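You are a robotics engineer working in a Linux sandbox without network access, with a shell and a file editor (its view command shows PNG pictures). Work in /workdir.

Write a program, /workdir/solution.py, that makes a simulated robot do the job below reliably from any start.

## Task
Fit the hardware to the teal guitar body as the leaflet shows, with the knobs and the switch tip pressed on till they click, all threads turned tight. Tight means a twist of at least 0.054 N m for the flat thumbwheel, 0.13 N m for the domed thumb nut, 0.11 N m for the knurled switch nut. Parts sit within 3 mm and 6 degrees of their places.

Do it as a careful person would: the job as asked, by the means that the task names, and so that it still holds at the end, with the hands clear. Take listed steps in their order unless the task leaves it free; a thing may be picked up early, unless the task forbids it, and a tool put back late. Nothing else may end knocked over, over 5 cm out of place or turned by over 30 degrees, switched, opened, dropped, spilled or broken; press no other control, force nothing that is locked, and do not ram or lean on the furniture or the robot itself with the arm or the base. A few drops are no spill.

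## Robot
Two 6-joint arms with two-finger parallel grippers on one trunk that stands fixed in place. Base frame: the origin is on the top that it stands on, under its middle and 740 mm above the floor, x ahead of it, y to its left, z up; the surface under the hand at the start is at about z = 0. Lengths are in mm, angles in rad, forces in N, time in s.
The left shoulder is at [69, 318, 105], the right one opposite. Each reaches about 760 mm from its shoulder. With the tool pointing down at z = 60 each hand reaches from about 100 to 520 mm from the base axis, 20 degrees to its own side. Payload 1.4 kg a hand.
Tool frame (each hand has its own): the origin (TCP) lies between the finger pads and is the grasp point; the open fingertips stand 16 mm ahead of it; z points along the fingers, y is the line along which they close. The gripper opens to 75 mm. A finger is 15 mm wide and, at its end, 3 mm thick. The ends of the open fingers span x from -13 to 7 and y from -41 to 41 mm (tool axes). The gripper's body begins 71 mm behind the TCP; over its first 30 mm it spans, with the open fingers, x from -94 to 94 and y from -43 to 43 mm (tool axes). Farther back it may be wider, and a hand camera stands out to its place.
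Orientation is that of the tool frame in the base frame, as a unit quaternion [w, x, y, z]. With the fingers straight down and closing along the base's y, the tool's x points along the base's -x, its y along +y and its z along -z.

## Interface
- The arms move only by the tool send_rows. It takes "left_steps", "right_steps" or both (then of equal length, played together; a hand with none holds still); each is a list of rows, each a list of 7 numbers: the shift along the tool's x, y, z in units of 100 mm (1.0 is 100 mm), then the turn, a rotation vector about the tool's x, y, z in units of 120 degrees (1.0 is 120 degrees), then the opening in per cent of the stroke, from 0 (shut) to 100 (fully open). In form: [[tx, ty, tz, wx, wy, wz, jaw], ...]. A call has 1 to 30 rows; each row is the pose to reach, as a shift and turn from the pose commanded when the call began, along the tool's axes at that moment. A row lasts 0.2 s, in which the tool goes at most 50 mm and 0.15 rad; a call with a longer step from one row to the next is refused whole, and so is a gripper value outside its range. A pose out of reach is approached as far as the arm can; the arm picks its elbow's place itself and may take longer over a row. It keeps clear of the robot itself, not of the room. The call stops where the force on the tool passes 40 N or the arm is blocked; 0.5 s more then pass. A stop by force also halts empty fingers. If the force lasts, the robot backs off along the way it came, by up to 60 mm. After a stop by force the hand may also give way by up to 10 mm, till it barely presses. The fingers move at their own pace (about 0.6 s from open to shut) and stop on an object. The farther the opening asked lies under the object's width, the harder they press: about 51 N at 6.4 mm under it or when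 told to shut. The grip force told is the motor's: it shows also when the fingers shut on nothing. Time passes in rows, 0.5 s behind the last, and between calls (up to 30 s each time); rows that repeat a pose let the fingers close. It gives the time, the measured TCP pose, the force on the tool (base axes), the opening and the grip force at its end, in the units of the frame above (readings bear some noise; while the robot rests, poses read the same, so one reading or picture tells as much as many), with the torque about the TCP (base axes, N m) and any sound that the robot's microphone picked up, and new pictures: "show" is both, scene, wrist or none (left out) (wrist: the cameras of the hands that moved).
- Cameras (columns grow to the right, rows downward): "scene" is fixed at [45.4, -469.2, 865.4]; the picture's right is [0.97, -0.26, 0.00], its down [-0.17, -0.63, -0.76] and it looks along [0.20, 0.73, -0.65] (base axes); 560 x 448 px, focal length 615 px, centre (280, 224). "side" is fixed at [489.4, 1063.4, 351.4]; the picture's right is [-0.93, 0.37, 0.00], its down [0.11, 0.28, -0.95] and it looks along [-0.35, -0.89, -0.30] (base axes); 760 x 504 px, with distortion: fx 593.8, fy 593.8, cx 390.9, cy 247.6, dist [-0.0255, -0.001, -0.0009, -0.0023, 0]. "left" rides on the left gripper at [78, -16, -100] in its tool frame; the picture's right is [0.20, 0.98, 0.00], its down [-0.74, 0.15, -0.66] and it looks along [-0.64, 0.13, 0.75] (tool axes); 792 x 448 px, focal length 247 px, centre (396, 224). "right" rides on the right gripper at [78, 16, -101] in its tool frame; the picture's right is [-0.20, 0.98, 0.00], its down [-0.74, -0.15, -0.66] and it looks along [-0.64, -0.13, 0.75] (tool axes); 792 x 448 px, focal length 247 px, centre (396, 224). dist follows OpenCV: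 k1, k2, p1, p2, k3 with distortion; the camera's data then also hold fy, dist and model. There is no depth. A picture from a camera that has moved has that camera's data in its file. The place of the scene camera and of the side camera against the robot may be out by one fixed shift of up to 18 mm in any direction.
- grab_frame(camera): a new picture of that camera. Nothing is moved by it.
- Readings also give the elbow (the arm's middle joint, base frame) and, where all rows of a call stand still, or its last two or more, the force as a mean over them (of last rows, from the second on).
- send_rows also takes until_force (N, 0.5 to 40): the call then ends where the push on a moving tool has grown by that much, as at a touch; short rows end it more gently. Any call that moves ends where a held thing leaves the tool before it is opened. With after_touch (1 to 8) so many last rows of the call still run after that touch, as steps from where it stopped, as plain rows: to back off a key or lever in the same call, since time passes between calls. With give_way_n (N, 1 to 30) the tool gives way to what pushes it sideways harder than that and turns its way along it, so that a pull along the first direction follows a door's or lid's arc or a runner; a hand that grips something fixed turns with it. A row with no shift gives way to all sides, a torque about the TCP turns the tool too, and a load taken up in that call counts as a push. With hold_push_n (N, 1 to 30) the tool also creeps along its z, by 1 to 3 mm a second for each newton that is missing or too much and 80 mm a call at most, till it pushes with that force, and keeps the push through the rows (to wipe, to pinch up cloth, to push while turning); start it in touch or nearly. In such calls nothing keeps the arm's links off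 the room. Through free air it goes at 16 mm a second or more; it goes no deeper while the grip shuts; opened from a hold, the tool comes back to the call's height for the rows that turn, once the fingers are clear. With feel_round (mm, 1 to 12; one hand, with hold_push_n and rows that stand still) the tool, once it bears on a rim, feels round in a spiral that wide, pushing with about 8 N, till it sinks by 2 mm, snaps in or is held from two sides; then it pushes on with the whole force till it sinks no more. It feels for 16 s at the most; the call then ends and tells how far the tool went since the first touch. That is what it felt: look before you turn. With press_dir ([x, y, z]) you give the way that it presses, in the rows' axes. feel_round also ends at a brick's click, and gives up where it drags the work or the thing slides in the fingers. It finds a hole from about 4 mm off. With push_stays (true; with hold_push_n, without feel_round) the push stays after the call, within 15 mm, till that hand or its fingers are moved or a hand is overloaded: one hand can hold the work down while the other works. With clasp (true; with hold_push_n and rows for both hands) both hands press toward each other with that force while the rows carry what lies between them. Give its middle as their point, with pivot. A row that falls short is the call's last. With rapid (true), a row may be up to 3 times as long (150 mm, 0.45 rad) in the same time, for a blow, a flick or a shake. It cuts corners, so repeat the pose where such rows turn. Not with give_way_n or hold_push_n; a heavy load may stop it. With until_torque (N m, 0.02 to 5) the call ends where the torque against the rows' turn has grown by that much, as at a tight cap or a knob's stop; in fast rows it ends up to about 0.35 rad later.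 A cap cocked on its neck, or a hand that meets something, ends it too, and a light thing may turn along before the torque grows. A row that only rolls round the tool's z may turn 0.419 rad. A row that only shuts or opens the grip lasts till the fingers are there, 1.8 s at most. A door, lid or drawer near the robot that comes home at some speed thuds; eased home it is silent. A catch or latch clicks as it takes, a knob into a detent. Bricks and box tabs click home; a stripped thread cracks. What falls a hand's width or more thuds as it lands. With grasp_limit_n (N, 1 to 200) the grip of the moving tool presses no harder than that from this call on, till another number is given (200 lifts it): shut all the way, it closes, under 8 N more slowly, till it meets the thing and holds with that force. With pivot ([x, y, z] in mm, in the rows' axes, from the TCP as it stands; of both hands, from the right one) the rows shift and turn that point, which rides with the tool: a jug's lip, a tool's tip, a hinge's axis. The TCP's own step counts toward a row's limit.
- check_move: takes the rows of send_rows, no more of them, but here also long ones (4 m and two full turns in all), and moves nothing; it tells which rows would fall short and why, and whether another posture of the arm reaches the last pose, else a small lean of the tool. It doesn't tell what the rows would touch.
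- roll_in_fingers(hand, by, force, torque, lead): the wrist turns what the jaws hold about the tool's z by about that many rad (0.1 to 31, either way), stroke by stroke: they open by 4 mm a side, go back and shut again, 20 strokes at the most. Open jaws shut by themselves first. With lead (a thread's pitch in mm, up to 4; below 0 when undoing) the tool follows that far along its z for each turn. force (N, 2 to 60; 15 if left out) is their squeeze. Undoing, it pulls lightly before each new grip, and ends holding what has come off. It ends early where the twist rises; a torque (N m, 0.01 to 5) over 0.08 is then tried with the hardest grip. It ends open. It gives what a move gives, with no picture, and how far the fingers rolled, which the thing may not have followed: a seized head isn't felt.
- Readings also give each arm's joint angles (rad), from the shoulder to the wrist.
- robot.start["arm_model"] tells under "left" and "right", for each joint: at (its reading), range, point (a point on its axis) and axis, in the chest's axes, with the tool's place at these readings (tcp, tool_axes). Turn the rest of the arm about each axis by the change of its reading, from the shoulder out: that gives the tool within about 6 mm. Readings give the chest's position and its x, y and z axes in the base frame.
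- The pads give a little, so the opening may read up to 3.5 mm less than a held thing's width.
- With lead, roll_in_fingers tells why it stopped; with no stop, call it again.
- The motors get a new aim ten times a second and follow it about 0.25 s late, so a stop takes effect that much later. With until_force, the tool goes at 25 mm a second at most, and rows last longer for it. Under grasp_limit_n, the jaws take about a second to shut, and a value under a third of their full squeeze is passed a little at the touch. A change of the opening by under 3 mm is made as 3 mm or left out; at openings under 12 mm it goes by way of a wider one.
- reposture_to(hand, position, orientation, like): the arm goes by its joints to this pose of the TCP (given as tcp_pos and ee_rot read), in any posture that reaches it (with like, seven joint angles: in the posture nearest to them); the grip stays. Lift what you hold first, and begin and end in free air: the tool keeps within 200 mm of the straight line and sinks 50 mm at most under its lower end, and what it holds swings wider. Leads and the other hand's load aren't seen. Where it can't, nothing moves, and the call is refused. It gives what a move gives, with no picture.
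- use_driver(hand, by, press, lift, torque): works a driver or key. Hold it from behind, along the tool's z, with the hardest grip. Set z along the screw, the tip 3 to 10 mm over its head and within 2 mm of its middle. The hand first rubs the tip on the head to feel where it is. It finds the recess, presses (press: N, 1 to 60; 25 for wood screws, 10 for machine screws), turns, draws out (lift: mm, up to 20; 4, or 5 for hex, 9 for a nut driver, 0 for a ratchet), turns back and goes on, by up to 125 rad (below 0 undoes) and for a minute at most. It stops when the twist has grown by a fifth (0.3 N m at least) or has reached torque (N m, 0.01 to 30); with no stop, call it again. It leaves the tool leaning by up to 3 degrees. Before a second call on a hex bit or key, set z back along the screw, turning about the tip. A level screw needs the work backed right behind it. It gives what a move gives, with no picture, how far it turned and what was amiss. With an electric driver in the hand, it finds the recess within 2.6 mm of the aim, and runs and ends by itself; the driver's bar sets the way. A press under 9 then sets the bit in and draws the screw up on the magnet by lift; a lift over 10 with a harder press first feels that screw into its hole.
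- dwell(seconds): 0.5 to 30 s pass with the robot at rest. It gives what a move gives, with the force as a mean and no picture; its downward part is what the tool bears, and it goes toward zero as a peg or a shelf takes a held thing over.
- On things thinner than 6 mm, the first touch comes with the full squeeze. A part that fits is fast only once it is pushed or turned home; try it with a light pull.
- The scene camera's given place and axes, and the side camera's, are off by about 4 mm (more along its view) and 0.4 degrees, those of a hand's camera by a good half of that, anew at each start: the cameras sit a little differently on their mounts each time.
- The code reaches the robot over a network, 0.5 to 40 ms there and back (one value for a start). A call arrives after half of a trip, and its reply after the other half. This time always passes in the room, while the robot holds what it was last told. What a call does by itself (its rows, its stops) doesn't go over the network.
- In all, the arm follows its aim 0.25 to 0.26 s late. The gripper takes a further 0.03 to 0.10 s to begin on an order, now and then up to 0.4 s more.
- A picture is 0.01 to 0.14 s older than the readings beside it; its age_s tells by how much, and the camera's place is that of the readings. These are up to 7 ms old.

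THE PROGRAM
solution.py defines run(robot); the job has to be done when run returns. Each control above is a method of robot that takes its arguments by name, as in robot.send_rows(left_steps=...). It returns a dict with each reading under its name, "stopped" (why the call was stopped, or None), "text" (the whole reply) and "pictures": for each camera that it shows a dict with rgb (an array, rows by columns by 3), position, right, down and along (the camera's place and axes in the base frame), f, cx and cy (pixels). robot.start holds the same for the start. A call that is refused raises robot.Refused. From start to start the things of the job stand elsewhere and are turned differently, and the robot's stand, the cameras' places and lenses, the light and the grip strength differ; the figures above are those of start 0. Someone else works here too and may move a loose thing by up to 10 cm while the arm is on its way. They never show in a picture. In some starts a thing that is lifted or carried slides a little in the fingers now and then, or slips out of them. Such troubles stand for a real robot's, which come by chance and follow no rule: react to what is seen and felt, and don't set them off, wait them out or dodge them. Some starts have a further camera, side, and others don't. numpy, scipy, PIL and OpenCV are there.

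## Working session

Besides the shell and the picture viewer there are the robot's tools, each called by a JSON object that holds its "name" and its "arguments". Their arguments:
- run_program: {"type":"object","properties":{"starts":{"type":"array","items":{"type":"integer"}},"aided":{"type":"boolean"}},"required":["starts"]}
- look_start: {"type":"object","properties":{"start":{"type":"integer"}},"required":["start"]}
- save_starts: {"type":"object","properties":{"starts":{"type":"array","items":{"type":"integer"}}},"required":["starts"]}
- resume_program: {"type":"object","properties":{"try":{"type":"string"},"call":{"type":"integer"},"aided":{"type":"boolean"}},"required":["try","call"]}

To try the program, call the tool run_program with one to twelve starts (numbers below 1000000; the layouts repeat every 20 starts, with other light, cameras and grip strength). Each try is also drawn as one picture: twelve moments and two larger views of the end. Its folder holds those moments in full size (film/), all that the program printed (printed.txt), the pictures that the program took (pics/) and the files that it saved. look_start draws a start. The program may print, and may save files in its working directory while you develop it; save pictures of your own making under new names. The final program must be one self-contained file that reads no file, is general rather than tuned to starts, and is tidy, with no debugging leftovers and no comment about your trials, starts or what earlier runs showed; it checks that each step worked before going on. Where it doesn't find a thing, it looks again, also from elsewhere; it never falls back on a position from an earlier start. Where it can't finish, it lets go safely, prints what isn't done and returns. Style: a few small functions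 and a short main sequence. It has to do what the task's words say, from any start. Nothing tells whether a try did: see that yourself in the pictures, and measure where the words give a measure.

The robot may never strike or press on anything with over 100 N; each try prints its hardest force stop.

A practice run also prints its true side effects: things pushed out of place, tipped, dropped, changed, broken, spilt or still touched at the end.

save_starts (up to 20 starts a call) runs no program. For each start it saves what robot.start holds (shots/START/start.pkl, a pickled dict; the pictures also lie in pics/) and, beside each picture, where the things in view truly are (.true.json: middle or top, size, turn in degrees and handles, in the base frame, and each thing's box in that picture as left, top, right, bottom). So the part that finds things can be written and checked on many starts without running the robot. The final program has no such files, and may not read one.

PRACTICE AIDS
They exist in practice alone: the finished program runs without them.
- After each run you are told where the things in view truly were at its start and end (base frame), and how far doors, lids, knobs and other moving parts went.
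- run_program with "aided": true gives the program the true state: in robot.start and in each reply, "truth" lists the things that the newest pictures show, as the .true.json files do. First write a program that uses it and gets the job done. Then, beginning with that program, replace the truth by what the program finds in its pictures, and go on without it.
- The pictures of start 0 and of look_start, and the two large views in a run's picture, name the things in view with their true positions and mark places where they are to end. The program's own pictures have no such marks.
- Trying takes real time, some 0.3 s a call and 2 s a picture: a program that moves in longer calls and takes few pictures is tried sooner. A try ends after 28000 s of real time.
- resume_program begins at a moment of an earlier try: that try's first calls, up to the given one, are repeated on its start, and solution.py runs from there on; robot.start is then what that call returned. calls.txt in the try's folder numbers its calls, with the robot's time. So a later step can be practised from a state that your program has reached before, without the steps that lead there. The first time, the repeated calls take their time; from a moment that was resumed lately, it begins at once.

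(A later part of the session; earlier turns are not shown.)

```bash
cd /workdir; cat src/30_vision* src/50_body* src/60_parts*
```

```text
# ------------------------------------------------------------------ fitting shapes to pictures

def teal(colour):
    return (colour[..., 1] - colour[..., 0]) / (colour[..., 1] + colour[..., 0] + 20)


def sample(image, pixels):
    grid = np.asarray(pixels, np.float32).reshape(-1, np.shape(pixels)[-2], 2)
    values = cv2.remap(image, grid, None, cv2.INTER_LINEAR, borderMode=cv2.BORDER_REPLICATE)
    return values.reshape(np.shape(pixels)[:-1] + image.shape[2:])


def tones(colour):
    """Brightness, warmth (red to blue) and greenness of colours, as logarithms."""
    mix = np.float32([[0.3, 0.5, 0.2], [1, 0, -1], [-0.5, 1, -0.5]])
    return np.log(colour + np.float32(12)) @ mix.T


def grain(image, faint):
    """The direction of the edges in an image, as complex numbers of twice its angle and a size up to 1."""
    down, across = (cv2.Sobel(image, cv2.CV_32F, *order, scale=1 / 8).reshape(*image.shape[:2], -1)
                    for order in ((0, 1), (1, 0)))
    return ((across + 1j * down) ** 2).sum(2) / ((across ** 2 + down ** 2).sum(2) + faint ** 2)


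def colour_grain(image):
    return grain(tones(image) * np.float32([1, 1.5, 1.5]), 0.025)


@dataclass
class Fit:
    pose: np.ndarray        # in the camera's frame
    weight: np.ndarray      # what the edges tell about a twist of that pose
    edges: int              # points of the outline that lie on an edge
    support: float          # their share of the visible outline


class View:
    """A picture of a hand camera, with the pose of the camera."""

    def __init__(self, picture, arm):
        self.image = cv2.GaussianBlur(picture['rgb'].astype(np.float32), (0, 0), 0.6)
        self.focal, self.centre = picture['f'], np.array([picture['cx'], picture['cy']]) - 0.5
        self.joints, self.gap, self.camera = arm.joints, arm.gap, arm.hand @ arm.mount
        self.hidden = np.zeros(self.image.shape[:2], np.uint8)
        self.hidden[300:, 170:620] = 1
        self.hide(fingers(self.gap), inv(arm.mount))

    def grain(self):
        lines = colour_grain(self.image)
        return np.dstack([lines.real, lines.imag])

    def bench_tones(self):
        colours = tones(self.image[:200:4, ::4]).reshape(-1, 3)
        wooden = (colours[:, 1] > 0.1) & (colours[:, 2] < 0.1)
        return np.median(colours[wooden] if wooden.any() else colours, axis=0)

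    def project(self, pose, points):
        points = apply(pose, points)
        return points[..., :2] / np.maximum(points[..., 2:], 5) * self.focal + self.centre

    def hull(self, pose, points):
        return cv2.convexHull(np.round(self.project(pose, points)).astype(np.int32))

    def hide(self, shape, pose):
        for solid in shape:
            cv2.fillConvexPoly(self.hidden, self.hull(pose, solid), 1)
            cv2.polylines(self.hidden, [self.hull(pose, solid)], True, 1, 5)

    def shows(self, pixels):
        inside = ((pixels > 3) & (pixels < np.array(self.hidden.shape[::-1]) - 4)).all(-1)
        column, row = np.moveaxis(np.where(inside[..., None], pixels + 0.5, 0).astype(int), -1, 0)
        return inside & (self.hidden[row, column] == 0)

    def rim(self, pose):
        """Points at which the sight passes over the body's far edge, and their outward normals in the picture."""
        sides = np.roll(BODY_OUTLINE, -1, 0) - BODY_OUTLINE
        k, share = np.array([(k, at / length) for k, length in enumerate(norm(sides, axis=1))
                             for at in np.arange(1.5, length, 3)]).T
        along = np.c_[sides, 0 * sides[:, 0]][k.astype(int)]
        centres = np.c_[BODY_OUTLINE[k.astype(int)], 0 * k - BODY_ROUNDING - 0.25] + share[:, None] * along
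        outward = np.cross(along, inv(pose)[:3, 3] - centres)
        outward /= norm(outward, axis=1)[:, None]
        points, normals = centres + BODY_ROUNDING * outward, outward @ pose[:2, :3].T
        far = (outward[:, 2] > 0.05) & (apply(pose, points)[:, 2] > 30)
        return np.c_[points, normals / norm(normals, axis=1)[:, None], 0 * k][far]

    def outline(self, shape, pose, screens=(), of_body=False):
        """Visible points on a shape's outlines, and their outward normals in the picture."""
        heights = np.full(self.hidden.shape, -1e3, np.float32)
        for solid in sorted([*shape, *screens], key=lambda points: points[:, 2].max()):
            if np.ptp(solid[:, 2]) > 0 and apply(pose, solid)[:, 2].min() > 10:
                cv2.fillConvexPoly(heights, self.hull(pose, solid), solid[:, 2].max())
        found = [self.rim(pose) if of_body else np.zeros((0, 6))]
        for solid in shape:
            if apply(pose, solid)[:, 2].min() > 10:
                pixels = self.project(pose, solid)
                start = cv2.convexHull(pixels.astype(np.float32), returnPoints=False).ravel()
                end = np.roll(start, -1)
                side = pixels[end] - pixels[start]
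                length = norm(side, axis=1) + 1e-9
                along = np.arange(1, min(length.sum(), 3000), 2.0)
                k = np.searchsorted(np.cumsum(length), along)
                share = 1 - (np.cumsum(length)[k] - along) / length[k]
                points = solid[start[k]] + share[:, None] * (solid[end[k]] - solid[start[k]])
                normals = side[k, ::-1] * [1, -1] / length[k, None]
                found.append(np.c_[points, normals, np.full(len(k), solid[:, 2].max())])
        points, normals, top = np.split(np.vstack(found), [3, 5], axis=1)
        pixels = self.project(pose, points)
        seen = np.flatnonzero(self.shows(pixels))
        outer, inner = (heights[tuple(np.round(pixels[seen] + step * normals[seen]).astype(int).T[::-1])]
                        for step in (2.5, -1.5))
        seen = seen[(outer < points[seen, 2] + 0.5) & (inner < top[seen, 0] + 0.1)]
        return points[seen], normals[seen]

    def edges(self, pixels, normals, reach, on_teal):
        """How far along each normal the likeliest edge lies, and how strong it is."""
        steps = np.arange(-reach - 3, reach + 3.1, 0.5)
        line, across = pixels[:, None] + steps[:, None] * normals[:, None], normals[:, None, ::-1] * [1, -1]
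        colours = sum(sample(self.image, line + side * across) for side in (-1, 0, 1)) / 3
        slope = norm(colours[:, 6:-4] - colours[:, 4:-6], axis=2)
        inner, outer, steps = colours[:, 1:-9], colours[:, 9:-1], steps[5:-5]
        strength = slope / np.sqrt(20 + (inner + outer).mean(2) / 2)
        inner, outer = teal(inner[on_teal]), teal(outer[on_teal])
        strength[on_teal] *= np.clip([(outer - inner) / 0.15, outer / 0.1 + 0.5, (0.12 - inner) / 0.1], 0, 1).prod(0)
        peaks = (slope[:, 1:-1] >= slope[:, 2:]) & (slope[:, 1:-1] > slope[:, :-2])
        strength = strength[:, 1:-1] * peaks * np.exp(-(steps[1:-1] / reach) ** 2)
        row, best = np.arange(len(pixels)), strength.argmax(1)
        left, middle, right = (slope[row, best + k] for k in range(3))
        return steps[best + 1] + 0.25 * (left - right) / np.minimum(left - 2 * middle + right, -1e-6), strength[row, best]

    def fit(self, shape, guess, doubt, reaches=(4, 3, 2, 2), screens=(), of_body=False, start=None):
        """Move a shape from a guessed pose, no further than doubt suggests, onto the picture's edges."""
        pose = guess if start is None else start
        for reach in reaches:
            points, normals = self.outline(shape, pose, screens, of_body)
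            if len(points) < 6:
                return Fit(pose, np.zeros((6, 6)), 0, 0.0)
            pixels = self.project(pose, points)
            offset, strength = self.edges(pixels, normals, reach, of_body & (points[:, 2] >= 0))
            goal, trust = (pixels * normals).sum(1) + offset, np.clip(strength / 0.6 - 0.5, 0, 1)
            for _ in range(3):
                seen = apply(pose, points)
                error = goal - (self.project(pose, points) * normals).sum(1)
                pull = np.c_[normals, -(normals * seen[:, :2]).sum(1) / seen[:, 2]] * self.focal / seen[:, 2:]
                pull = pull @ pose[:3, :3]
                slopes = np.c_[pull, np.cross(points, pull)]
                weights = trust / (1 + (4 * error / reach) ** 2) / (reach / 2) ** 2
                weight = slopes.T @ (slopes * weights[:, None])
                away = untwist(inv(guess) @ pose) / doubt ** 2
                pose = pose @ twist(np.linalg.solve(weight + np.diag(doubt ** -2), slopes.T @ (weights * error) - away))
        hits = trust * (abs(error) < 0.9)
        return Fit(pose, weight, int(hits.sum()), hits.mean())

    def agreement(self, shape, pose, screens=()):
        """How well the picture's edges run along each point of a shape's outlines, from -1 to 1."""
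        points, normals = self.outline(shape, pose, screens)
        if len(points) < 4:
            return np.zeros(1)
        pixels, expected = self.project(pose, points), (normals @ [1, -1j]) ** 2
        return np.max([(sample(self.grain, pixels + side * normals) @ [1, 1j] * expected).real for side in (-0.5, 0.5)], 0)

    def snap(self, kind, pose, xs, ys):
        """A part's pose, shifted within its own plane to where its outlines best match the picture."""
        points, normals = self.outline(kind.shape, pose)
        if len(points) < 4:
            return pose
        shifts = np.array(list(itertools.product(xs, ys, [0])))
        pixels = self.project(pose, points + shifts[:, None])
        match = (sample(self.grain, pixels) @ [1, 1j] * (normals @ [1, -1j]) ** 2).real * self.shows(pixels)
        return pose @ shift(*shifts[match.mean(1).argmax()])

    def likeness(self, kind, pose):
        """How much a part at a pose looks like the picture, up to 1."""
        whole = self.agreement(kind.shape, pose).mean()
        return min(whole, self.agreement(kind.marks, pose, kind.solids).mean() + 0.25) if kind.marks else whole

    def from_above(self, plane, xs, ys):
        """The picture, redrawn on a grid in a plane; and where that is seen."""
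        grid = np.stack(np.broadcast_arrays(xs[:, None], ys[None], 0), -1)
        pixels = self.project(inv(self.camera) @ plane, grid)
        return sample(self.image, pixels), self.shows(pixels)


# ------------------------------------------------------------------ the body, and calibration by it

def spot_body(view):
    """A rough pose of the body, from the shape of its teal top."""
    xs, ys = np.arange(0, 760, 2.0), np.arange(-560, 560, 2.0)
    colour, seen = view.from_above(shift(z=BODY_HEIGHT), xs, ys)
    top = (np.clip(teal(colour) / 0.1, -1, 1) * seen).astype(np.float32)
    best = (-1, None)
    for yaw in range(-42, 43, 6):
        outlines = [np.round(outline[:, :2] @ turn(yaw)[1::-1, :2].T / 2 + 145).astype(np.int32)
                    for outline in (BODY_OUTLINE, *CAVITIES)]
        inside = cv2.fillPoly(np.zeros((291, 291), np.uint8), outlines, 1)
        bands = cv2.dilate(inside, np.ones((15, 15))) - cv2.erode(inside, np.ones((15, 15)))
        match = cv2.filter2D(top, -1, np.float32(bands * (2.0 * inside - 1) / bands.sum()))
        i, j = np.unravel_index(match.argmax(), match.shape)
        best = max(best, (match[i, j], shift(xs[i], ys[j], BODY_HEIGHT) @ turn(yaw)), key=lambda pair: pair[0])
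    return best[1]


def fit_body(view, rough, screens=()):
    guess, doubt = inv(view.camera) @ rough, spread(15, 15, 15, 5, 5)
    first = view.fit(CAVITIES, guess, doubt, (12, 9, 7, 5, 4), [*PEGS, *screens], True)
    return view.fit(CAVITIES + PEGS, guess, doubt, (4, 3, 3, 2, 2), screens, True, first.pose)


def seat_camera(arm, views):
    """Find where the camera sits on the hand, from the fingers in its pictures."""
    mounts = []
    for view in views:
        masked, view.hidden = view.hidden, np.zeros_like(view.hidden)
        view.hidden[270:] = 1
        fit = view.fit(fingers(view.gap), inv(arm.mount), spread(3, 3, 3, 0.01, 0.01), (8, 6, 4, 3, 2, 2))
        mounts.append(inv(fit.pose)[:3, 3])
        view.hidden = masked
    arm.mount[:3, 3] = np.median(mounts, axis=0)


def calibrate(arms, sights, body):
    """Find the arms' errors and the body's pose, from (arm, view, fit) of the body."""
    def unpack(values):
        for arm, errors in zip(arms, values[4:].reshape(len(arms), -1)):
            arm.errors = errors * LIKELY_ERRORS
        return shift(values[0], values[1], BODY_HEIGHT + values[2]) @ turn(values[3])

    def misfits(values):
        placed = unpack(values)
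        return np.array([scale @ untwist(inv(fit.pose) @ inv(arm.hand_at(view.joints) @ arm.mount) @ placed)
                         for (arm, view, fit), scale in zip(sights, scales)])

    play = np.diag(spread(0.7, 0.7, 0.7, 0.2, 0.2) ** 2)
    scales = [inv(np.linalg.cholesky(play + inv(fit.weight + 1e-6 * np.eye(6)))) for _, _, fit in sights]
    values = np.r_[body[:2, 3], 0, bearing(body[:3, 0]), np.zeros(len(arms) * len(LIKELY_ERRORS))]
    prior = np.r_[0, 0, 1, 0, np.ones(len(values) - 4)]
    for tolerance in (1000, 30, 8, 4):
        misfit = misfits(values)
        slopes = np.array([(misfits(values + step) - misfit).ravel() * 100 for step in np.eye(len(values)) / 100])
        weights = np.repeat(1 / (1 + (norm(misfit, axis=1) / tolerance) ** 2), 6)
        values -= np.linalg.solve(slopes * weights @ slopes.T + np.diag(prior), slopes * weights @ misfit.ravel() + prior * values)
    return unpack(values)


def look_from(arm, radius, out, roll, stoop=0):
    """A view from a place given by its distance and direction from the arm's foot; stooping, it looks down more steeply."""
    place = shift(*arm.foot, TRAVEL_HEIGHT + 10 - stoop) @ turn(out) @ shift(radius)
    arm.travel(arm.aloft(place @ turn(roll) @ leant(-stoop)))
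    return arm.look()


def sight_body(view):
    fit = fit_body(view, spot_body(view))
    return fit if fit.support > 0.6 and fit.edges > 200 else None


def find_body(arms):
    """Look for the body with one hand after the other, and return its rough pose."""
    for out, arm in itertools.product((-40, -10, -65), arms):
        view = look_from(arm, 270, out * np.sign(arm.foot[1]), 0)
        fit = sight_body(view)
        if fit:
            return view.camera @ fit.pose
    raise Trouble('the teal body was not found')


def study_body(arms, body):
    """Look at the body from several sides with each hand, and calibrate the arms by it."""
    sights = []
    for arm in arms:
        middle, views = apply(body, [-10, -10, 0])[:2] - arm.foot, []
        for roll, back in ((-95, 30), (-50, 40), (0, 130), (0, 20), (50, 40), (95, 30)):
            place = middle - apply(turn(bearing(middle) + roll), [back, 0, 0])[:2]
            views.append(look_from(arm, min(norm(place), 460), bearing(place), roll))
        seat_camera(arm, views)
        fits = [(arm, view, sight_body(view)) for view in views]
        sights += [sight for sight in fits if sight[2]]
    return calibrate(arms, sights, body)


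# ------------------------------------------------------------------ finding loose parts

CELL = 1.25


@functools.lru_cache(None)
def stencil(kind, yaw):
    """The grain of a part's face."""
    half = int(np.hypot(*kind.size[:2]) / 2 / CELL) + 4
    image = np.zeros((4 * (2 * half + 1),) * 2, np.float32)
    for k, outline in enumerate(kind.face):
        corners = (apply(turn(yaw), outline)[:, 1::-1] / CELL + half) * 4 + 1.5
        cv2.fillConvexPoly(image, np.round(corners * 16).astype(np.int32), 0 if k else 1, shift=4)
    lines = grain(cv2.resize(cv2.GaussianBlur(image, (0, 0), 1.5), None, fx=0.25, fy=0.25, interpolation=cv2.INTER_AREA), 0.3)
    return lines / abs(lines).sum()


def likely_places(view, kind, area, reach):
    """Poses within reach of a level frame's origin at which a kind's face matches the view best."""
    xs, ys = (span(half, CELL) for half in reach)
    colour, seen = view.from_above(area @ shift(z=kind.face[0][0, 2]), xs, ys)
    lines = colour_grain(colour) * cv2.erode(seen.astype(np.uint8), np.ones((3, 3)))
    yaws = [0] if kind.round else range(0, 180, 4)
    size = [cv2.getOptimalDFTSize(n) for n in lines.shape]
    spectrum, matches = fft.fft2(lines.astype(np.complex64), size), []
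    for yaw in yaws:
        half = len(stencil(kind, yaw)) // 2
        match = fft.ifft2(spectrum * fft.fft2(stencil(kind, yaw).astype(np.complex64), size).conj()).real
        matches.append(np.roll(match, (half, half), (0, 1))[:len(xs), :len(ys)])
    best, which = np.max(matches, axis=0), np.argmax(matches, axis=0)
    peaks = np.argwhere((best == cv2.dilate(best, np.ones((9, 9)))) & (best > 0.4))
    peaks = sorted(peaks, key=lambda peak: -best[tuple(peak)])[:20 if kind.round else 5]
    return [area @ shift(xs[i], ys[j]) @ turn(yaws[which[i, j]]) for i, j in peaks]


@dataclass(eq=False)
class Part:
    kind: Kind
    pose: np.ndarray
    score: float = 1.0

    place = property(lambda self: self.pose[:2, 3])
    top = property(lambda self: self.pose[2, 3] + self.kind.size[2])
    shape = property(lambda self: [apply(self.pose, solid) for solid in self.kind.shape])

    def distance(self, points):
        """How far points lie from it, as seen from above."""
        local = abs(apply(inv(self.pose), points)[..., :2])
        half = np.array(self.kind.size[:2]) / 2
        return norm(local, axis=-1) - half[0] if self.kind.round else norm(np.maximum(local - half, 0), axis=-1)


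def has_finish(view, kind, pose):
    """Whether a thing has a part's colour, and bare bench round it."""
    height = kind.face[0][0, 2]
    rim = kind.footprint(4)
    rim[:, 2] = np.where(rim[:, :2] @ inv(pose)[:2, 3] < 0, height, 0)
    face = kind.face[0] * [*(1 - 3.6 / np.ptp(kind.face[0], axis=0)[:2]), 1]
    rim, face = (view.project(pose, np.vstack([loop, (loop + np.roll(loop, 1, 0)) / 2])) for loop in (rim, face))
    if view.shows(face).mean() < 0.7 or view.shows(rim).mean() < 0.3:
        return False
    rim, face = (tones(sample(view.image, pixels[view.shows(pixels)])) for pixels in (rim, face))
    contrast = np.median(face, 0) - np.median(rim, 0)
    wooden = (abs(rim - view.bench_tones) < [0.8, 0.3, 0.09]).all(1).mean()
    return wooden > 0.6 and (contrast > kind.finish[0]).all() and (contrast < kind.finish[1]).all()


def matches(view, kind, area, reach):
    """Things in an area that have the outlines of a kind of part."""
    for rough in likely_places(view, kind, area, reach):
        pose = view.fit(kind.shape, inv(view.camera) @ rough, spread(2, 2, 0.7, 0.2, 2), (3, 2, 2)).pose
        yield Part(kind, view.camera @ pose, view.likeness(kind, pose))


def parts_in(view, kinds, least_score):
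    """The parts that a view shows standing on the bench."""
    ahead = min(150, view.camera[2, 3] * np.tan(rad(tilt(view.camera))) - 50)
    area = shift(*view.camera[:2, 3]) @ turn(bearing(view.camera[:3, 2])) @ shift(ahead)
    return [part for kind in kinds for part in matches(view, kind, area, (160, 280))
            if part.score > least_score and has_finish(view, kind, inv(view.camera) @ part.pose)]


def sift(sightings):
    """One part for each thing that was seen, the likeliest first. Big parts rule out small ones in their place."""
    def evidence(part):
        return sum(other.score ** 8 for other in sightings
                   if other.kind is part.kind and norm(other.place - part.place) < 12) ** 0.125 + part.score

    parts = []
    for part in sorted(sightings, key=lambda part: -evidence(part) - 0.2 * np.log(np.prod(part.kind.size))):
        if all(other.distance(part.pose[:3, 3]) > 8 and part.distance(other.pose[:3, 3]) > 8 for other in parts):
            parts.append(part)
    return sorted(parts, key=lambda part: -evidence(part))
```

```bash
cd /workdir; cat src/70_fetch*
```

```text
# ------------------------------------------------------------------ fetching parts

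# Where the left hand looks for parts from: distance and direction from the arm's foot, roll and stoop.
STATIONS = [(300, 0, -90), (250, -15, -90), (200, -30, -110), (270, -50, -45), (200, -60, -45), (175, -50, 0, 20),
            (200, -45, 0), (380, -25, 0), (250, -15, 45), (175, 0, 0, 20), (230, 5, 45), (200, 30, 110), (320, 45, 60),
            (350, 30, 45), (400, 15, 0), (200, 45, -45), (175, 50, 0, 20)]


@dataclass
class Bench:
    """What is known of the workplace."""
    arms: list
    body: np.ndarray
    leaflet: np.ndarray                          # the left end of its foot; it leans back along x
    loose: list = field(default_factory=list)    # parts that lie about
    fitted: list = field(default_factory=list)   # parts in their places, in the body's frame
    ground: list = field(default_factory=list)   # points that are known to be on the bench
    missed: list = field(default_factory=list)   # poses from which a hand did not get a part

    def body_outline(self):
        return apply(self.body, np.pad(BODY_OUTLINE, ((0, 0), (0, 1))))[:, :2]

    def from_body(self, points):
        """How far points lie from the body, as seen from above."""
        flat = apply(inv(self.body), points).reshape(-1, 3)
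        return np.reshape([-cv2.pointPolygonTest(BODY_OUTLINE, (x, y), True) - BODY_ROUNDING for x, y, _ in flat],
                          np.shape(points)[:-1])

    def from_leaflet(self, points):
        x, y, z = apply(inv(self.leaflet), points).T
        return np.maximum(0.58 * z - x, y)

    def room(self, hand, opening, but=None):
        """The least distance between a hand and the things round it."""
        corners = [(x, side * (opening / 2 + y), z) for side in (1, -1) for front, back, inner, outer, z in FINGER_CUTS
                   for x, y in ((front, inner), (front, outer), (back, inner))]
        corners = np.reshape(corners, (2, 3, 3, 3))
        points = np.concatenate([corners[:, k] + share * (corners[:, k + 1] - corners[:, k])
                                 for k in (0, 1) for share in (0, 0.33, 0.66)]).reshape(-1, 3)
        points = apply(hand, np.vstack([points, [(x, y, 86) for x in (-94, 76, 94) for y in span(45, 15)]]))
        pegs = [Part(TIP, shift(*at, 10)) for at in [SWITCH, *POSTS, *STUDS]] + [Part(TIP, shift(*at, -4)) for at in POTS]
        things = [part for part in self.loose if part is not but]
        things += [Part(part.kind, self.body @ part.pose) for part in self.fitted + pegs]
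        gaps = [self.from_leaflet(points)]
        if hand[2, 3] < BODY_HEIGHT - 10:
            gaps.append(np.maximum(self.from_body(points), points[:, 2] - BODY_HEIGHT))
        return np.min(gaps + [np.maximum(part.distance(points), points[:, 2] - part.top) for part in things])

    def note(self, sightings):
        """Add parts that were seen to the known ones."""
        self.loose = sift([part for part in sightings if self.from_leaflet(part.pose[:3, 3]) > 15
                           and self.from_body(part.pose[:3, 3]) > 0] + self.loose)
        self.ground += [part.place for part in self.loose if part.score > 0.85]
        for part in self.loose:
            part.pose = upright(part.pose)


def survey(bench, kinds, round_number):
    """Look over the bench for parts; every round looks from other places."""
    arm, sightings = bench.arms[0], []
    arm.get_ready(STROKE)
    for radius, out, *turns in STATIONS:
        with contextlib.suppress(Trouble):
            view = look_from(arm, radius + 12 * np.sin(2 * round_number), out + 9 * np.sin(round_number), *turns)
            sightings += parts_in(view, kinds, min(0.62, 0.67 - 0.05 * round_number))
    bench.loose = [part for part in bench.loose if part.kind not in kinds]
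    bench.note(sightings)


def find(bench, kind):
    for round_number in range(1, 5):
        for part in bench.loose:
            if part.kind is kind:
                return part
        if round_number < 4:
            survey(bench, [kind], round_number)
    raise Lost(f'the {kind.name} was not found')


def look_round(bench, arm, kind):
    """Look for a part that has gone astray near a hand, on the bench and on the body."""
    spot, sightings = arm.hand[:2, 3], []
    known = [Part(part.kind, bench.body @ part.pose) for part in bench.fitted] + bench.loose
    arm.get_ready(STROKE)
    for ahead, roll in ((0, 0), (-60, 0), (0, 60), (60, 0), (0, -60)):
        arm.go_over(shift(*spot) @ turn(bearing(spot - arm.foot) + roll) @ shift(ahead))
        view = arm.look()
        for level in (arm.table, BODY_HEIGHT):
            for part in matches(view, kind, shift(*spot, level), (130, 130)):
                if (part.score > 0.62 and (bench.from_body(part.pose[:3, 3]) < 0) == (level == BODY_HEIGHT)
                        and all(other.distance(part.pose[:3, 3]) > 0 for other in known)
                        and (level == BODY_HEIGHT or has_finish(view, kind, inv(view.camera) @ part.pose))):
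                    sightings.append(Part(kind, upright(part.pose), part.score))
        log('    dropped', [(show(part.pose), round(part.score, 2)) for part in sightings])
        if any(part.score > 0.8 for part in sightings):
            break
    bench.loose[:0] = sift(sightings)[:1]


def opening_for(kind):
    return kind.size[1] + 14


def grips(bench, arm, part, leans):
    """Poses of a hand round a part, with a fingertip level with its foot, each with its awkwardness.
    The hand is tipped back and aside by one of some pairs of angles."""
    kind, outward, opening = part.kind, part.place - arm.foot, opening_for(part.kind)
    places = (0, -25, 25) if kind.size[0] > 3 * kind.size[1] else (0,)
    for roll, along, (back, aside) in itertools.product(range(0, 360, 15 if kind.round else 180), places, leans):
        sideways = abs(np.sin(rad(aside)))
        hand = part.pose @ shift(along, 0, sideways * opening / 2) @ turn(roll) @ turn(aside, (1, 0, 0)) @ leant(back)
        away = abs((bearing(hand[:3, 0]) - bearing(outward) + 180) % 360 - 180)
        if away < 118 and norm(outward) < 680 and sideways * (kind.size[1] + 7) < kind.size[2] - 2:
            crowding = np.exp(-bench.room(hand, opening, part) / 2.5)
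            misses = sum(norm(untwist(inv(miss) @ hand) / spread(15, 15, 15, 8, 20)) < 1 for miss in bench.missed)
            yield 60 * sideways + 50 * crowding + 12 * misses + abs(along) / 4 + away / 60, hand


def good_grip(bench, arm, part, lean):
    """The best pose of a hand, tipped back by lean, for taking a part; or None."""
    choices = sorted(grips(bench, arm, part, [(lean, 0)]), key=lambda choice: choice[0])
    return next((hand for cost, hand in choices if cost < 18 and arm.berth(hand) == BERTH), None)


def any_grip(bench, part):
    """An arm that gets at a part, with its fingers pointing outward or in under the robot; and the pose of its hand."""
    choices = []
    for arm in bench.arms:
        arm.get_ready(opening_for(part.kind))
        way = arm.to_robot(part.pose) if norm(part.place - arm.foot) < 400 else part.place - arm.foot
        choices += [(cost + tilt(hand), arm, hand) for cost, hand in
                    grips(bench, arm, part, itertools.product(span(36, 6), span(24, 6))) if hand[:2, 2] @ way <= 0]
    least, best = 130, None
    for cost, arm, hand in sorted(choices, key=lambda choice: choice[0]):
        if cost < least:
            cost += 4 * (BERTH - arm.berth(hand))
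        if cost < least:
            least, best = cost, (arm, hand)
    if best is None:
        bench.loose.remove(part)
        raise Trouble(f'the {part.kind.name} is out of reach')
    return best


def see_standing(view, part, reach):
    """Bring up to date where a part stands, given its height."""
    kind = part.kind
    rough = view.snap(kind, inv(view.camera) @ part.pose, span(reach), span(reach))
    fit = view.fit(kind.shape, rough, spread(1, 1, 0.01, 0.01, 0.01 if kind.round else 2), (3, 2, 2))
    log('    part', show(view.camera @ fit.pose), 'like %.2f' % view.likeness(kind, fit.pose))
    if view.likeness(kind, fit.pose) < 0.4:
        raise Trouble(f'the {kind.name} is no longer where it was')
    part.pose = upright(view.camera @ fit.pose)


def spot_again(view, part):
    """Look for a part where it was last seen."""
    kind, height = part.kind, part.pose[2, 3]
    near = [seen for seen in matches(view, kind, shift(*part.pose[:3, 3]), (75, 75))
            if norm(seen.place - part.place) < 20 and seen.score > 0.5]
    if not near:
        raise Trouble(f'the {kind.name} is no longer where it was')
    best = max(near, key=lambda seen: seen.score).pose
    turned = 0 if kind.round else (bearing(best[:3, 0]) - bearing(part.pose[:3, 0]) + 90) % 180 - 90
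    log('    spot', show(best), 'score %.2f moved' % max(seen.score for seen in near), best[:2, 3] - part.place, turned)
    part.pose = shift(*best[:2, 3], height) @ turn(bearing(part.pose[:3, 0]) + turned)


def lowest_tip(arm):
    return apply(arm.hand, [(x, y * arm.gap / 2, 0) for x in (-6, 6) for y in (-1, 1)])[:, 2].min()


def land_round(arm, part, grip):
    """Set the open fingertips down on both sides of a part, on what it stands on."""
    kind, level = part.kind, part.pose[2, 3]
    arm.move(poised(part.pose @ grip, HOVER))
    view = arm.look()
    spot_again(view, part)
    sightline = part.pose[:3, 3] - view.camera[:3, 3]
    for _ in range(4):
        arm.move(poised(part.pose @ grip, max(kind.size[2] + 2, 14)), step=10)
        arm.move(poised(part.pose @ grip, 6), step=6)
        arm.press(3, 5)
        if lowest_tip(arm) > level + 5:
            arm.press(3, 5)
        landed = lowest_tip(arm) < level + 7
        if landed:
            part.pose[:3, 3] += sightline * (lowest_tip(arm) - part.pose[2, 3]) / sightline[2]
        see_standing(arm.look(), part, 6)
        off = (inv(part.pose @ grip) @ arm.hand)[:2, 3]
        log('    landed', landed, off)
        if landed and norm(off) < (3.5 if kind.round else 5):
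            return
    raise Trouble(f'the fingers do not get round the {kind.name}')


def close_on(arm, part, grip, height):
    """Shut the fingers on a part, at a height over its foot; returns how it should lie in the hand."""
    kind, on_bench = part.kind, part.pose[2, 3] < BODY_HEIGHT / 2
    if on_bench:
        part.pose[2, 3] = arm.table
    land_round(arm, part, grip)
    if on_bench:
        arm.table = (arm.table + part.pose[2, 3]) / 2
    raised = shift(z=height) @ arm.hand
    for _ in range(3):
        if raised[2, 3] - arm.hand[2, 3] > 1.2:
            arm.move(raised, step=5)
    held = inv(arm.hand) @ part.pose
    arm.set_fingers(0)
    if not -3.5 < arm.gap + 1.5 - kind.size[1] < 3.5 + abs(held[1, 2]) * kind.size[2]:
        raise Trouble(f'the fingers missed the {kind.name}')
    if height:
        arm.press(3, 3)
        held[2, 3] = (inv(arm.hand) @ part.pose)[2, 3] - 0.6
    held = turn(np.degrees(np.arcsin(held[1, 2])), (1, 0, 0)) @ held
    askew = bearing(held[:3, 0]) if kind.round else (bearing(held[:3, 0]) + 90) % 180 - 90
    return shift(y=-held[1, 3]) @ held @ turn(-askew)


def take(bench, arm, part, hand, height=0):
    """Pick a part up."""
    arm.go_over(hand)
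    bench.loose.remove(part)
    try:
        arm.load = Part(part.kind, close_on(arm, part, inv(part.pose) @ hand, height))
    except Trouble:
        bench.missed.append(hand)
        arm.set_fingers(opening_for(part.kind))
        look_round(bench, arm, part.kind)
        raise
    arm.lift(HOVER)


def see_load(arm, view, tolerance=1.2):
    """How a part lies in the hand. It may have shifted along the pads, but by no more than a tolerance."""
    load = arm.load
    rough = view.snap(load.kind, inv(arm.mount) @ load.pose, span(4), [0])
    fit = view.fit(load.kind.shape, rough, spread(1, 0.25, 0.01, 0.01, 0.01 if load.kind.round else 0.4), (3, 2, 2))
    log('    held', load.pose[:3, 3], show(arm.mount @ fit.pose), 'like %.2f sup %.2f' % (view.likeness(load.kind, fit.pose), fit.support))
    pose = arm.mount @ fit.pose
    if view.likeness(load.kind, fit.pose) < 0.5 or norm(pose[:3, 3] - load.pose[:3, 3]) > tolerance:
        raise Trouble(f'the {load.kind.name} slid in the fingers')
    return pose


def let_go(arm, opening):
    arm.load = None
    arm.set_fingers(opening)
    arm.lift(30)


def free_spots(bench, kind, arms):
    """Poses on the bench with room for a part, in easy reach of some arms; the best first."""
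    ground = cv2.convexHull(np.float32([*bench.ground, *bench.body_outline(), bench.arms[0].foot, (0, 0)]))
    poses = np.array([shift(x, y) @ turn(yaw) for x in range(110, 420, 20) for y in range(-140, 600, 20)
                      if np.hypot(x, y) > 135 and all(200 < norm(arm.foot - [x, y]) < 425 for arm in arms)
                      and cv2.pointPolygonTest(ground, (x, y), True) > kind.size[0] / 2 + 10
                      for yaw in range(0, 360, 30)])
    rims = kind.footprint()[::3] @ poses[:, :3, :3].transpose(0, 2, 1) + poses[:, None, :3, 3]
    free = np.min([bench.from_body(rims), *(part.distance(rims) for part in bench.loose)], axis=(0, 2))
    farthest = np.max([norm(poses[:, :2, 3] - arm.foot, axis=1) for arm in arms], axis=0)
    return poses[[k for k in np.argsort(farthest / 20 - np.minimum(free, 35)) if free[k] > 12]]


def hand_over(bench, giver, taker, lean=0):
    """Stand a held part on a free spot of the bench, from which an arm can take it well."""
    kind, held = giver.load.kind, giver.load.pose
    for pose in free_spots(bench, kind, (giver, taker)):
        hand, part = pose @ inv(held), Part(kind, pose.copy())
        if bench.room(hand, opening_for(kind)) > 10 and giver.berth(hand) == BERTH and good_grip(bench, taker, part, lean) is not None:
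            giver.go_over(hand)
            giver.move(poised(hand, HOVER), shift(z=10 + giver.table) @ hand)
            giver.press(3, 6)
            part.pose[:2, 3] = (giver.hand @ held)[:2, 3]
            bench.loose.insert(0, part)
            return let_go(giver, kind.size[1] + 9)
    raise Trouble('there is no free spot on the bench')


def fetch(bench, arm, kind, lean):
    """Get a part into a hand that is tipped back by lean, by way of a better spot if need be."""
    for _ in range(3):
        part = find(bench, kind)
        arm.get_ready(opening_for(kind))
        hand = good_grip(bench, arm, part, lean)
        if hand is not None:
            take(bench, arm, part, hand, kind.grip)
            arm.load.pose = see_load(arm, arm.look(), 2.2)
            return
        giver, hand = any_grip(bench, part)
        take(bench, giver, part, hand)
        hand_over(bench, giver, arm, lean)
    raise Trouble(f'the {kind.name} is out of reach')
```

```bash
cd /workdir; cat src/80_fit* src/90_main*; cat dev/dbg.py dev/build.py dev/e_mech.py dev/sm.sh dev/res.sh dev/e_res.py
```

```text
# ------------------------------------------------------------------ fitting parts to the body

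FIRST_TURN = 120
SCREW_LEAN = 12.0   # brings the wrist over the fingertips, so that the arm stays still while the hand turns


def see_body(bench, arm, covered=()):
    """Bring the body's pose up to date by a look at its features, of which parts may cover some."""
    view = arm.look()
    hidden = view.hidden.copy()
    if arm.load:
        view.hide([arm.load.kind.volume()], inv(arm.mount) @ arm.load.pose)
    screens = [apply(part.pose, part.kind.volume()) for part in [*bench.fitted, *covered]]
    guess = shift(*bench.body[:2, 3], BODY_HEIGHT) @ turn(bearing(bench.body[:3, 0]))
    fit = view.fit(CAVITIES + PEGS, inv(view.camera) @ guess, spread(3, 3, 1.5, 0.5, 1), (8, 6, 4, 3, 2, 2), screens, True)
    log('    body', show(view.camera @ fit.pose), 'edges %d sup %.2f' % (fit.edges, fit.support))
    if fit.support < 0.5:
        fit = fit_body(view, spot_body(view), screens)
        log('    BODY', show(view.camera @ fit.pose), 'edges %d sup %.2f' % (fit.edges, fit.support))
    if fit.support < 0.5 or fit.edges < 40:
        raise Trouble('the body is not seen clearly')
    bench.body, view.hidden = view.camera @ fit.pose, hidden
    return view


def placing(bench, arm, step, held):
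    """How easily an arm puts a part in its place, and the turn of the part about the vertical that suits it best."""
    yaws = np.arange(0, 360, 12 if step.kind.round else 180)
    ease = np.full(len(yaws), -1.0)
    for k, yaw in enumerate(yaws):
        hand = bench.body @ step.pose(step.entry + 5) @ turn(yaw) @ inv(held)
        out = hand[:2, 3] - arm.foot
        joints = arm.joints_for(hand) if hand[:2, 0] @ out > -0.5 * norm(out) and norm(out) < 560 else None
        if joints is not None:
            ease[k] = min((joints - arm.limits[:, 0]).min(), (arm.limits[:, 1] - joints).min())
    if step.starts_on_top:
        ease = np.min([np.roll(ease, k) for k in range(FIRST_TURN // 12 + 1)], axis=0)
    return ease.max(), yaws[ease.argmax()]


def choose_arm(bench, step):
    """The arm for a step, and how far its hand has to be tipped back to reach."""
    for lean, arm in itertools.product((0, SCREW_LEAN, 20), bench.arms):
        if placing(bench, arm, step, inv(shift(z=step.kind.grip) @ leant(lean)))[0] > 0.06:
            return arm, lean
    raise Trouble(f'the place of the {step.kind.name} is out of reach')


def load_on_body(bench, arm, step):
    """Where the held part is, from its place on the body's top."""
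    return (inv(bench.body @ step.pose(0)) @ arm.hand @ arm.load.pose)[:3, 3]


def catches(bench, arm, step):
    """Start a held nut on its thread, and try it with a light pull."""
    axis = shift(*(arm.hand @ arm.load.pose)[:3, 3])
    arm.move(*[axis @ turn(-angle) @ inv(axis) @ arm.hand for angle in range(0, FIRST_TURN + 1, 8)][1:], **arm.bearing_down(3))
    see_body(bench, arm)
    before = load_on_body(bench, arm, step)
    arm.move(shift(z=14) @ arm.hand, step=3.6)
    see_body(bench, arm)
    log('    pull', before, load_on_body(bench, arm, step))
    return load_on_body(bench, arm, step)[2] - before[2] < 2.2


def likeliest_offset(misses, play):
    """Where a part with some play most likely goes on, from where it is seen to belong, after some misses."""
    grid = np.array(list(itertools.product(span(4), repeat=2)))
    belief = (1 + norm(grid, axis=1) ** 2) ** -2
    for miss in misses:
        belief *= 1 - 0.9 * np.exp(-(norm(grid - miss, axis=1) / play) ** 4)
    return grid[(np.exp(-norm(grid[:, None] - grid, axis=2) ** 2 / 1.6) @ belief).argmax()]


def insert(bench, arm, step):
    """Carry the held part to its place, and try till it goes on there."""
    ease, yaw = placing(bench, arm, step, arm.load.pose)
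    log('    ease', ease, yaw)
    misses, play = [], 0.6 if step.kind is JACK else 1.1

    def aim():
        return bench.body @ step.pose(step.entry + 3) @ shift(*likeliest_offset(misses, play)) @ turn(yaw) @ inv(arm.load.pose)

    def sight():
        see_load(arm, see_body(bench, arm))

    arm.go_over(aim())
    arm.load.pose = see_load(arm, see_body(bench, arm), 1.5)
    while len(misses) < 9:
        arm.steer(aim, sight)
        arm.clicked = False
        arm.press(4, 4)
        see_body(bench, arm)
        *offset, height = load_on_body(bench, arm, step)
        log('    AT', likeliest_offset(misses, play), load_on_body(bench, arm, step), 'in hand', apply(inv(arm.hand) @ bench.body, [*step.at, height]) - arm.load.pose[:3, 3])
        if height < step.entry + 1.3 and catches(bench, arm, step) if step.starts_on_top else height < step.entry - 1:
            return
        misses.append(offset)
    raise Trouble(f'the {step.kind.name} does not go on')


def lower(bench, arm, step):
    """Let a part down as far as the hand can go with it."""
    for _ in range(4):
        before = load_on_body(bench, arm, step)[2]
        if before < max(step.seat, -step.kind.grip) + 2 or arm.clicked:
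            return
        arm.press(5, int(np.clip((before - step.seat) / 2, 3, 10)))
        log('    at', load_on_body(bench, arm, step))
        if before - load_on_body(bench, arm, step)[2] < 1:
            return


def click_on(bench, arm, step):
    """Press ever harder, till there is a click."""
    for force in (9, 15, 22, 30, 30):
        if not arm.clicked:
            arm.press(force, 6)
            log('    at', arm.load and load_on_body(bench, arm, step), arm.force)
    if not arm.clicked:
        with contextlib.suppress(Trouble):
            arm.move(shift(z=-8) @ arm.hand, step=2)
    arm.press(2, 3)


def press_home(bench, arm, step):
    """Press on the top of a part that stands on its place, with the fingertips."""
    kind = step.kind
    arm.opening = {RING: 40, WASHER: 20}.get(kind, 0)
    under = shift(z=-kind.size[2])
    yaw = placing(bench, arm, step, under @ leant(-SCREW_LEAN))[1]
    arm.go_over(bench.body @ step.pose(0) @ turn(yaw))
    see_body(bench, arm)
    arm.steer(lambda: bench.body @ step.pose(step.entry + 3) @ turn(yaw) @ inv(under) @ leant(SCREW_LEAN), lambda: see_body(bench, arm))
    arm.clicked = False
    arm.press(8, 9)
    if step.clicks:
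        click_on(bench, arm, step)
    let_go(arm, arm.opening)


def stroke_of(bench, arm, step):
    """The longest clockwise series of hand poses round a nut that an arm can go through."""
    centre = apply(bench.body, [*step.at, step.seat + 0.3 * step.kind.size[2] + 0.7])
    poses = [shift(*centre) @ turn(bearing(centre[:2] - arm.foot) + roll) @ leant(SCREW_LEAN) for roll in span(112, 16)[::-1]]
    runs = itertools.groupby(poses, key=lambda pose: arm.joints_for(pose, 0.025) is not None)
    stroke = max((list(run) for reachable, run in runs if reachable), key=len, default=[])
    if len(stroke) < 4:
        raise Trouble(f'the place of the {step.kind.name} is out of reach')
    return stroke


def screw(bench, arm, step):
    """Run a nut down its thread, stroke by stroke, till it is tight."""
    nut, turned = Part(step.kind, step.pose(step.seat + 2)), 0
    arm.load = None
    while turned < 10 * 360:
        stroke = stroke_of(bench, arm, step)
        here = np.argmin([norm(untwist(inv(pose) @ arm.hand)[3:]) for pose in stroke])
        arm.set_fingers(step.kind.size[1] + 11)
        arm.move(*[shift(z=3) @ pose for pose in stroke[here:0:-1]], stroke[0], rapid=True)
        see_body(bench, arm, [nut])
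        stroke = stroke_of(bench, arm, step)
        for _ in range(3):
            off = (inv(stroke[0]) @ arm.hand)[:3, 3]
            log('    off', off)
            if norm(off[:2]) > 7:
                raise Trouble(f'the fingers have strayed from the {step.kind.name}')
            if (abs(off) < [2.5, 3, 1.3]).all():
                break
            arm.move(stroke[0], step=1.5)
        arm.set_fingers(0)
        if abs(arm.gap + 1.5 - step.kind.size[1]) > 3.5:
            raise Trouble(f'the {step.kind.name} came off')
        before = arm.joints[5]
        arm.move(*stroke[1:], rapid=True, until_torque=1.6 * step.torque + 0.05)
        last = np.degrees(abs(arm.joints[5] - before))
        turned += last
        log('    turned', last, turned, arm.reply[arm.side + '_wrist_torque'], show(inv(bench.body @ step.pose(0)) @ arm.hand))
        if arm.reply['stopped'] and last < 30:
            return
    raise Trouble(f'the {step.kind.name} does not get tight')


def screw_again(bench, arm, step):
    """Come down round a nut that is on its thread, and screw it tight."""
    arm.opening = step.kind.size[1] + 11
    arm.go_over(stroke_of(bench, arm, step)[0])
    see_body(bench, arm)
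    arm.steer(lambda: stroke_of(bench, arm, step)[0], lambda: see_body(bench, arm))
    screw(bench, arm, step)
    let_go(arm, step.kind.size[1] + 9)


def seen_height(bench, view, step):
    """How well a view shows a part on its place, and at what height."""
    kind, found = step.kind, []
    play = 0.3 if kind.round else 0.7
    for height in np.arange(step.seat, step.entry + 3, 2.5):
        shape = [np.maximum(solid, [-999, -999, -height]) for solid in kind.shape]
        guess = inv(view.camera) @ bench.body @ step.pose(height)
        pose = view.fit(shape, guess, spread(play, play, 1.5, 1, 0.01 if kind.round else 1), (3, 2, 2)).pose
        found.append((view.agreement(shape, pose).mean(), (inv(bench.body) @ view.camera @ pose)[2, 3]))
    log('    sits', np.array(found).T)
    return max(found)


# ------------------------------------------------------------------ the job

def is_on(bench, step):
    return len(bench.fitted) > LEAFLET.index(step)


def put_on(bench, arm, step):
    """Put the held part on its place and make it fast there."""
    insert(bench, arm, step)
    bench.fitted.append(Part(step.kind, step.pose(step.seat)))
    try:
        if not step.starts_on_top:
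            lower(bench, arm, step)
        if step.clicks:
            click_on(bench, arm, step)
        if step.torque:
            screw(bench, arm, step)
    finally:
        let_go(arm, step.kind.size[1] + 9)


def inspect(bench, arm, step):
    """The height at which a part stands on its place. A doubtful look is repeated from other sides."""
    looks = [seen_height(bench, see_body(bench, arm), step)]
    for roll in (50, -50):
        match, height = looks[-1]
        if match > 0.6 and height < step.seat + 3:
            return height
        place = apply(bench.body, [*step.at, 0])[:2]
        arm.go_over(shift(*place) @ turn(bearing(place - arm.foot) + roll))
        looks.append(seen_height(bench, see_body(bench, arm), step))
    match, height = max(looks)
    if match < 0.5:
        bench.fitted.pop()
        look_round(bench, arm, step.kind)
        raise Trouble(f'the {step.kind.name} is not on its place')
    return height


def fit_part(bench, step):
    """Do one step of the leaflet, or what is left of it, and check it."""
    arm, lean = choose_arm(bench, step)
    log('    arm', arm.side, lean)
    if is_on(bench, step):
        arm.go_over(stroke_of(bench, arm, step)[0])
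        inspect(bench, arm, step)
        (screw_again if step.torque else press_home)(bench, arm, step)
    else:
        if not arm.load:
            fetch(bench, arm, step.kind, lean)
            checkpoint(bench, step)
        put_on(bench, arm, step)
    if inspect(bench, arm, step) > step.seat + 3 or step.clicks and not arm.clicked:
        raise Trouble(f'the {step.kind.name} is not home')


def free_hands(bench):
    """Stand on the bench what a hand still holds, and open the fingers."""
    for arm in bench.arms:
        if arm.load:
            arm.set_fingers(0)
        if arm.load and arm.gap > arm.load.kind.size[1] - 6:
            hand_over(bench, arm, arm)
        elif arm.load:
            kind, arm.load = arm.load.kind, None
            look_round(bench, arm, kind)
        elif arm.opening == 0:
            let_go(arm, min(arm.gap + 9, STROKE))


def persist(action, tries):
    """Do something, and begin it anew as long as it runs into trouble."""
    for _ in range(tries):
        try:
            return action()
        except Trouble as trouble:
            log('TROUBLE', trouble)
            reason = trouble
    raise Lost(reason)


def do_step(bench, step):
    free_hands(bench)
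    fit_part(bench, step)


def set_up(arms):
    """Find the body, the leaflet behind it and the parts."""
    body = study_body(arms[::-1], find_body(arms))
    bench = Bench(arms, body, body @ LEAFLET_FOOT)
    calibrated(bench)
    survey(bench, KINDS, 0)
    return bench


def withdraw(arms, bench):
    """Put down what is still held, and take the hands clear."""
    with contextlib.suppress(Lost):
        if bench:
            persist(lambda: free_hands(bench), 3)
    for arm in arms:
        with contextlib.suppress(Lost):
            persist(arm.rise, 3)


def run(robot):
    arms = [Arm(robot, 'left'), Arm(robot, 'right')]
    arms[0].partner, arms[1].partner = arms[::-1]
    bench, to_do = None, list(LEAFLET)
    try:
        bench = persist(lambda: set_up(arms), 2)
        while to_do:
            checkpoint(bench, to_do[0])
            persist(lambda: do_step(bench, to_do[0]), 8)
            to_do.pop(0)
    except Lost as reason:
        print(f'Stopped because {reason}. Not fitted:', ', '.join(step.kind.name for step in to_do))
    withdraw(arms, bench)
# ---- debug harness
import pickle, time, traceback, os, glob
np.set_printoptions(precision=2, suppress=True, linewidth=200)
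_log = open('log.txt', 'w', buffering=1)
_n = [0]
def log(*a): print(*a, file=_log)
_view_init = View.__init__
def _vi(self, picture, arm):
    _view_init(self, picture, arm); _n[0] += 1; self.n = _n[0]
    cv2.imwrite(f'v{self.n:03d}.png', picture['rgb'][:, :, ::-1], [cv2.IMWRITE_PNG_COMPRESSION, 1])
    pickle.dump(dict(side=arm.side, joints=arm.joints, gap=arm.gap, hand=arm.hand, mount=arm.mount.copy(), truth=_truth[0], call=_calls[0], load=arm.load and (arm.load.kind.name, arm.load.pose.copy()), opening=arm.opening), open(f'v{self.n:03d}.pkl', 'wb'))
    log(f'  [view {self.n}]')
View.__init__ = _vi
_calls = [0]; _truth = [None]; _cpu = [time.process_time()]
class Spy:
    def __init__(s, robot): s._r = robot; s.start = robot.start; s.Refused = robot.Refused
    def __getattr__(s, name):
        f = getattr(s._r, name)
        def call(**k):
            cpu = time.process_time() - _cpu[0]; r = f(**k); _calls[0] += 1; _cpu[0] = time.process_time(); _truth[0] = r.get('truth')
            if cpu > 0.7: log('  cpu %.1f' % cpu)
            if name not in ('grab_frame', 'check_move'):
                side = k.get('hand') or ('left' if 'left_steps' in k else 'right' if 'right_steps' in k else 'left')
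                opts = {a: b for a, b in k.items() if not a.endswith('_steps') and a not in ('press_dir', 'hand')}
                known = ('time_s', 'left_', 'right_', 'chest', 'left joints', 'right joints', 'truth')
                extra = ' | '.join(l for l in r['text'].split('\n') if l and not l.startswith(known) and not l.startswith('stops so far'))
                log(f"  #{_calls[0]} t={r['time_s']} {name.replace('send_rows', 'rows')} {side[0]} n={len(k.get(side + '_steps', []))} {opts or ''} z={r[side + '_tcp_pos'][2]} Fz={r[side + '_contact_force'][2]} gap={r[side + '_finger_gap']} {extra.replace('; the commanded pose is now the measured one', '')}")
            return r
        return call
def show(T): return untwist(T) * [1, 1, 1, 57.296, 57.296, 57.296]
def checkpoint(bench, step):
    P = lambda parts: [(p.kind.name, p.pose, p.score) for p in parts]
    arms = [{k: v for k, v in a.__dict__.items() if k not in ('robot', 'partner', 'reply')} | {'load': a.load and P([a.load])} for a in bench.arms]
    pickle.dump(dict(body=bench.body, leaflet=bench.leaflet, loose=P(bench.loose), fitted=P(bench.fitted), ground=bench.ground, extra=(LEAFLET.index(step),), arms=arms), open(f'ck{_calls[0]:04d}.pkl', 'wb'))
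    if step is LEAFLET[0] and not any(a.load for a in bench.arms):
        for p in bench.loose: log(p.kind.name, show(p.pose), p.score)
    log('CHECKPOINT', _calls[0], LEAFLET.index(step), step.kind.name, 'held' if any(a.load for a in bench.arms) else '')
def restore(robot, name, call):
    d = glob.glob(f'/workdir/runs/{name}*')[0]; s = pickle.load(open(f'{d}/ck{call:04d}.pkl', 'rb')); KN = {k.name: k for k in KINDS}
    for f in ('start.pkl', 'cal.pkl'): open(f, 'wb').write(open(f'{d}/{f}', 'rb').read())
    P = lambda parts: [Part(KN[n], p, sc) for n, p, sc in parts]
    arms = []
    for state in s['arms']:
        a = Arm.__new__(Arm); a.__dict__.update(dict(table=0.0, load=None, clicked=False) | {k: v for k, v in state.items() if k != 'berth'}); a.robot, a.reply = robot, robot.start; arms.append(a)
        a.load = a.load and P(a.load)[0]
    arms[0].partner, arms[1].partner = arms[::-1]; _calls[0] = call
    return Bench(arms, s['body'], s.get('leaflet', s['body'] @ shift(168, 335, -BODY_HEIGHT)), P(s['loose']), P(s['fitted']), s.get('ground', [p[1][:2, 3] for p in s['loose']])), s['extra'][0]
def calibrated(bench):
    robot = bench.arms[0].robot; log('body', show(bench.body))
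    pickle.dump({k: v for k, v in robot.start.items() if k != 'pictures'} | {'pictures': {s: robot.start['pictures'][s] for s in ('left', 'right')}}, open('start.pkl', 'wb'))
    pickle.dump((bench.body, [(a.errors, a.mount) for a in bench.arms], _n[0]), open('cal.pkl', 'wb'))
import glob,sys,os
root=os.path.dirname(os.path.dirname(os.path.abspath(__file__)))
src=''.join(open(f).read() for f in sorted(glob.glob(root+'/src/[0-9]*.py')))
open(root+'/dev/sol.py','w').write(src)
extra=''.join('\n\n'+open(f).read() for f in sys.argv[1:])
open(root+'/solution.py','w').write(src+extra)
_run = run
def run(robot):
    try: _run(Spy(robot))
    except Exception: log(traceback.format_exc()); print('CRASH')
# summary of a run
bash /workdir/dev/lq.sh $1 > /tmp/$1.txt
python3 - /tmp/$1.txt <<'P'
import sys,re
L=open(sys.argv[1]).read().split('\n');out=[];last=None
for i,l in enumerate(L):
    if l.startswith('CHECKPOINT') and 'held' not in l: out.append('\n%d:%s'%(i+1,l[11:].strip()))
    elif 'TROUBLE' in l: out.append('[%d %s]'%(i+1,l[l.index('TROUBLE')+8:][:60]))
    elif l.startswith(' AT'):
        x=re.findall(r'-?\d+\.?\d*',l);out.append('AT(%.1f %.1f %.1f)'%tuple(map(float,x[2:5])))
    elif l.startswith(' pull'):
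        x=re.findall(r'-?\d+\.?\d*',l);out.append('pull(%s>%s)'%(x[2],x[5]))
    elif l.startswith(' arm '): out.append(l[5]+l.split()[-1])
    elif l.startswith(' turned') and float(l.split()[1])<30: out.append('tight@%.0f'%float(l.split()[2]))
    elif l.startswith(' sits'):
        x=[float(t) for t in re.findall(r'-?\d+\.?\d*',l+L[i+1])];n=len(x)//2;out.append('sits %.2f@%.1f'%max(zip(x[:n],x[n:])))
    elif 'heard' in l: out.append(re.search(r'heard: *(\w+)',l).group(1))
    elif 'landed False' in l: out.append('noland')
    elif 'BODY' in l: out.append('BODY')
    elif 'dropped' in l: out.append(l[:100])
    elif 'Error' in l or 'Lost' in l: out.append(l[:100])
    elif 'moved [' in l:
        x=[float(t) for t in re.findall(r'-?\d+\.?\d*',l[l.index('moved'):])];out.append('.' if x[0]**2+x[1]**2<100 else 'moved%.0f,%.0f'%(x[0],x[1]))
print(*out)
P
# usage: res.sh RUN CALL UPTO [file]
cd /workdir/dev; echo "RUN, CALL, UPTO = '$1', $2, $3" > /tmp/par.py; python3 build.py dbg.py /tmp/par.py ${4:-e_res.py}
def run(robot):
    robot = Spy(robot)
    bench, k = restore(robot, RUN, CALL)
    try:
        if any(arm.load for arm in bench.arms):
            try: fit_part(bench, LEAFLET[k])
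            except Trouble as trouble: log('TROUBLE', trouble); persist(lambda: do_step(bench, LEAFLET[k]), 8)
            k += 1
        for step in LEAFLET[k:UPTO]:
            checkpoint(bench, step)
            persist(lambda: do_step(bench, step), 8)
    except Exception: log(traceback.format_exc())
```

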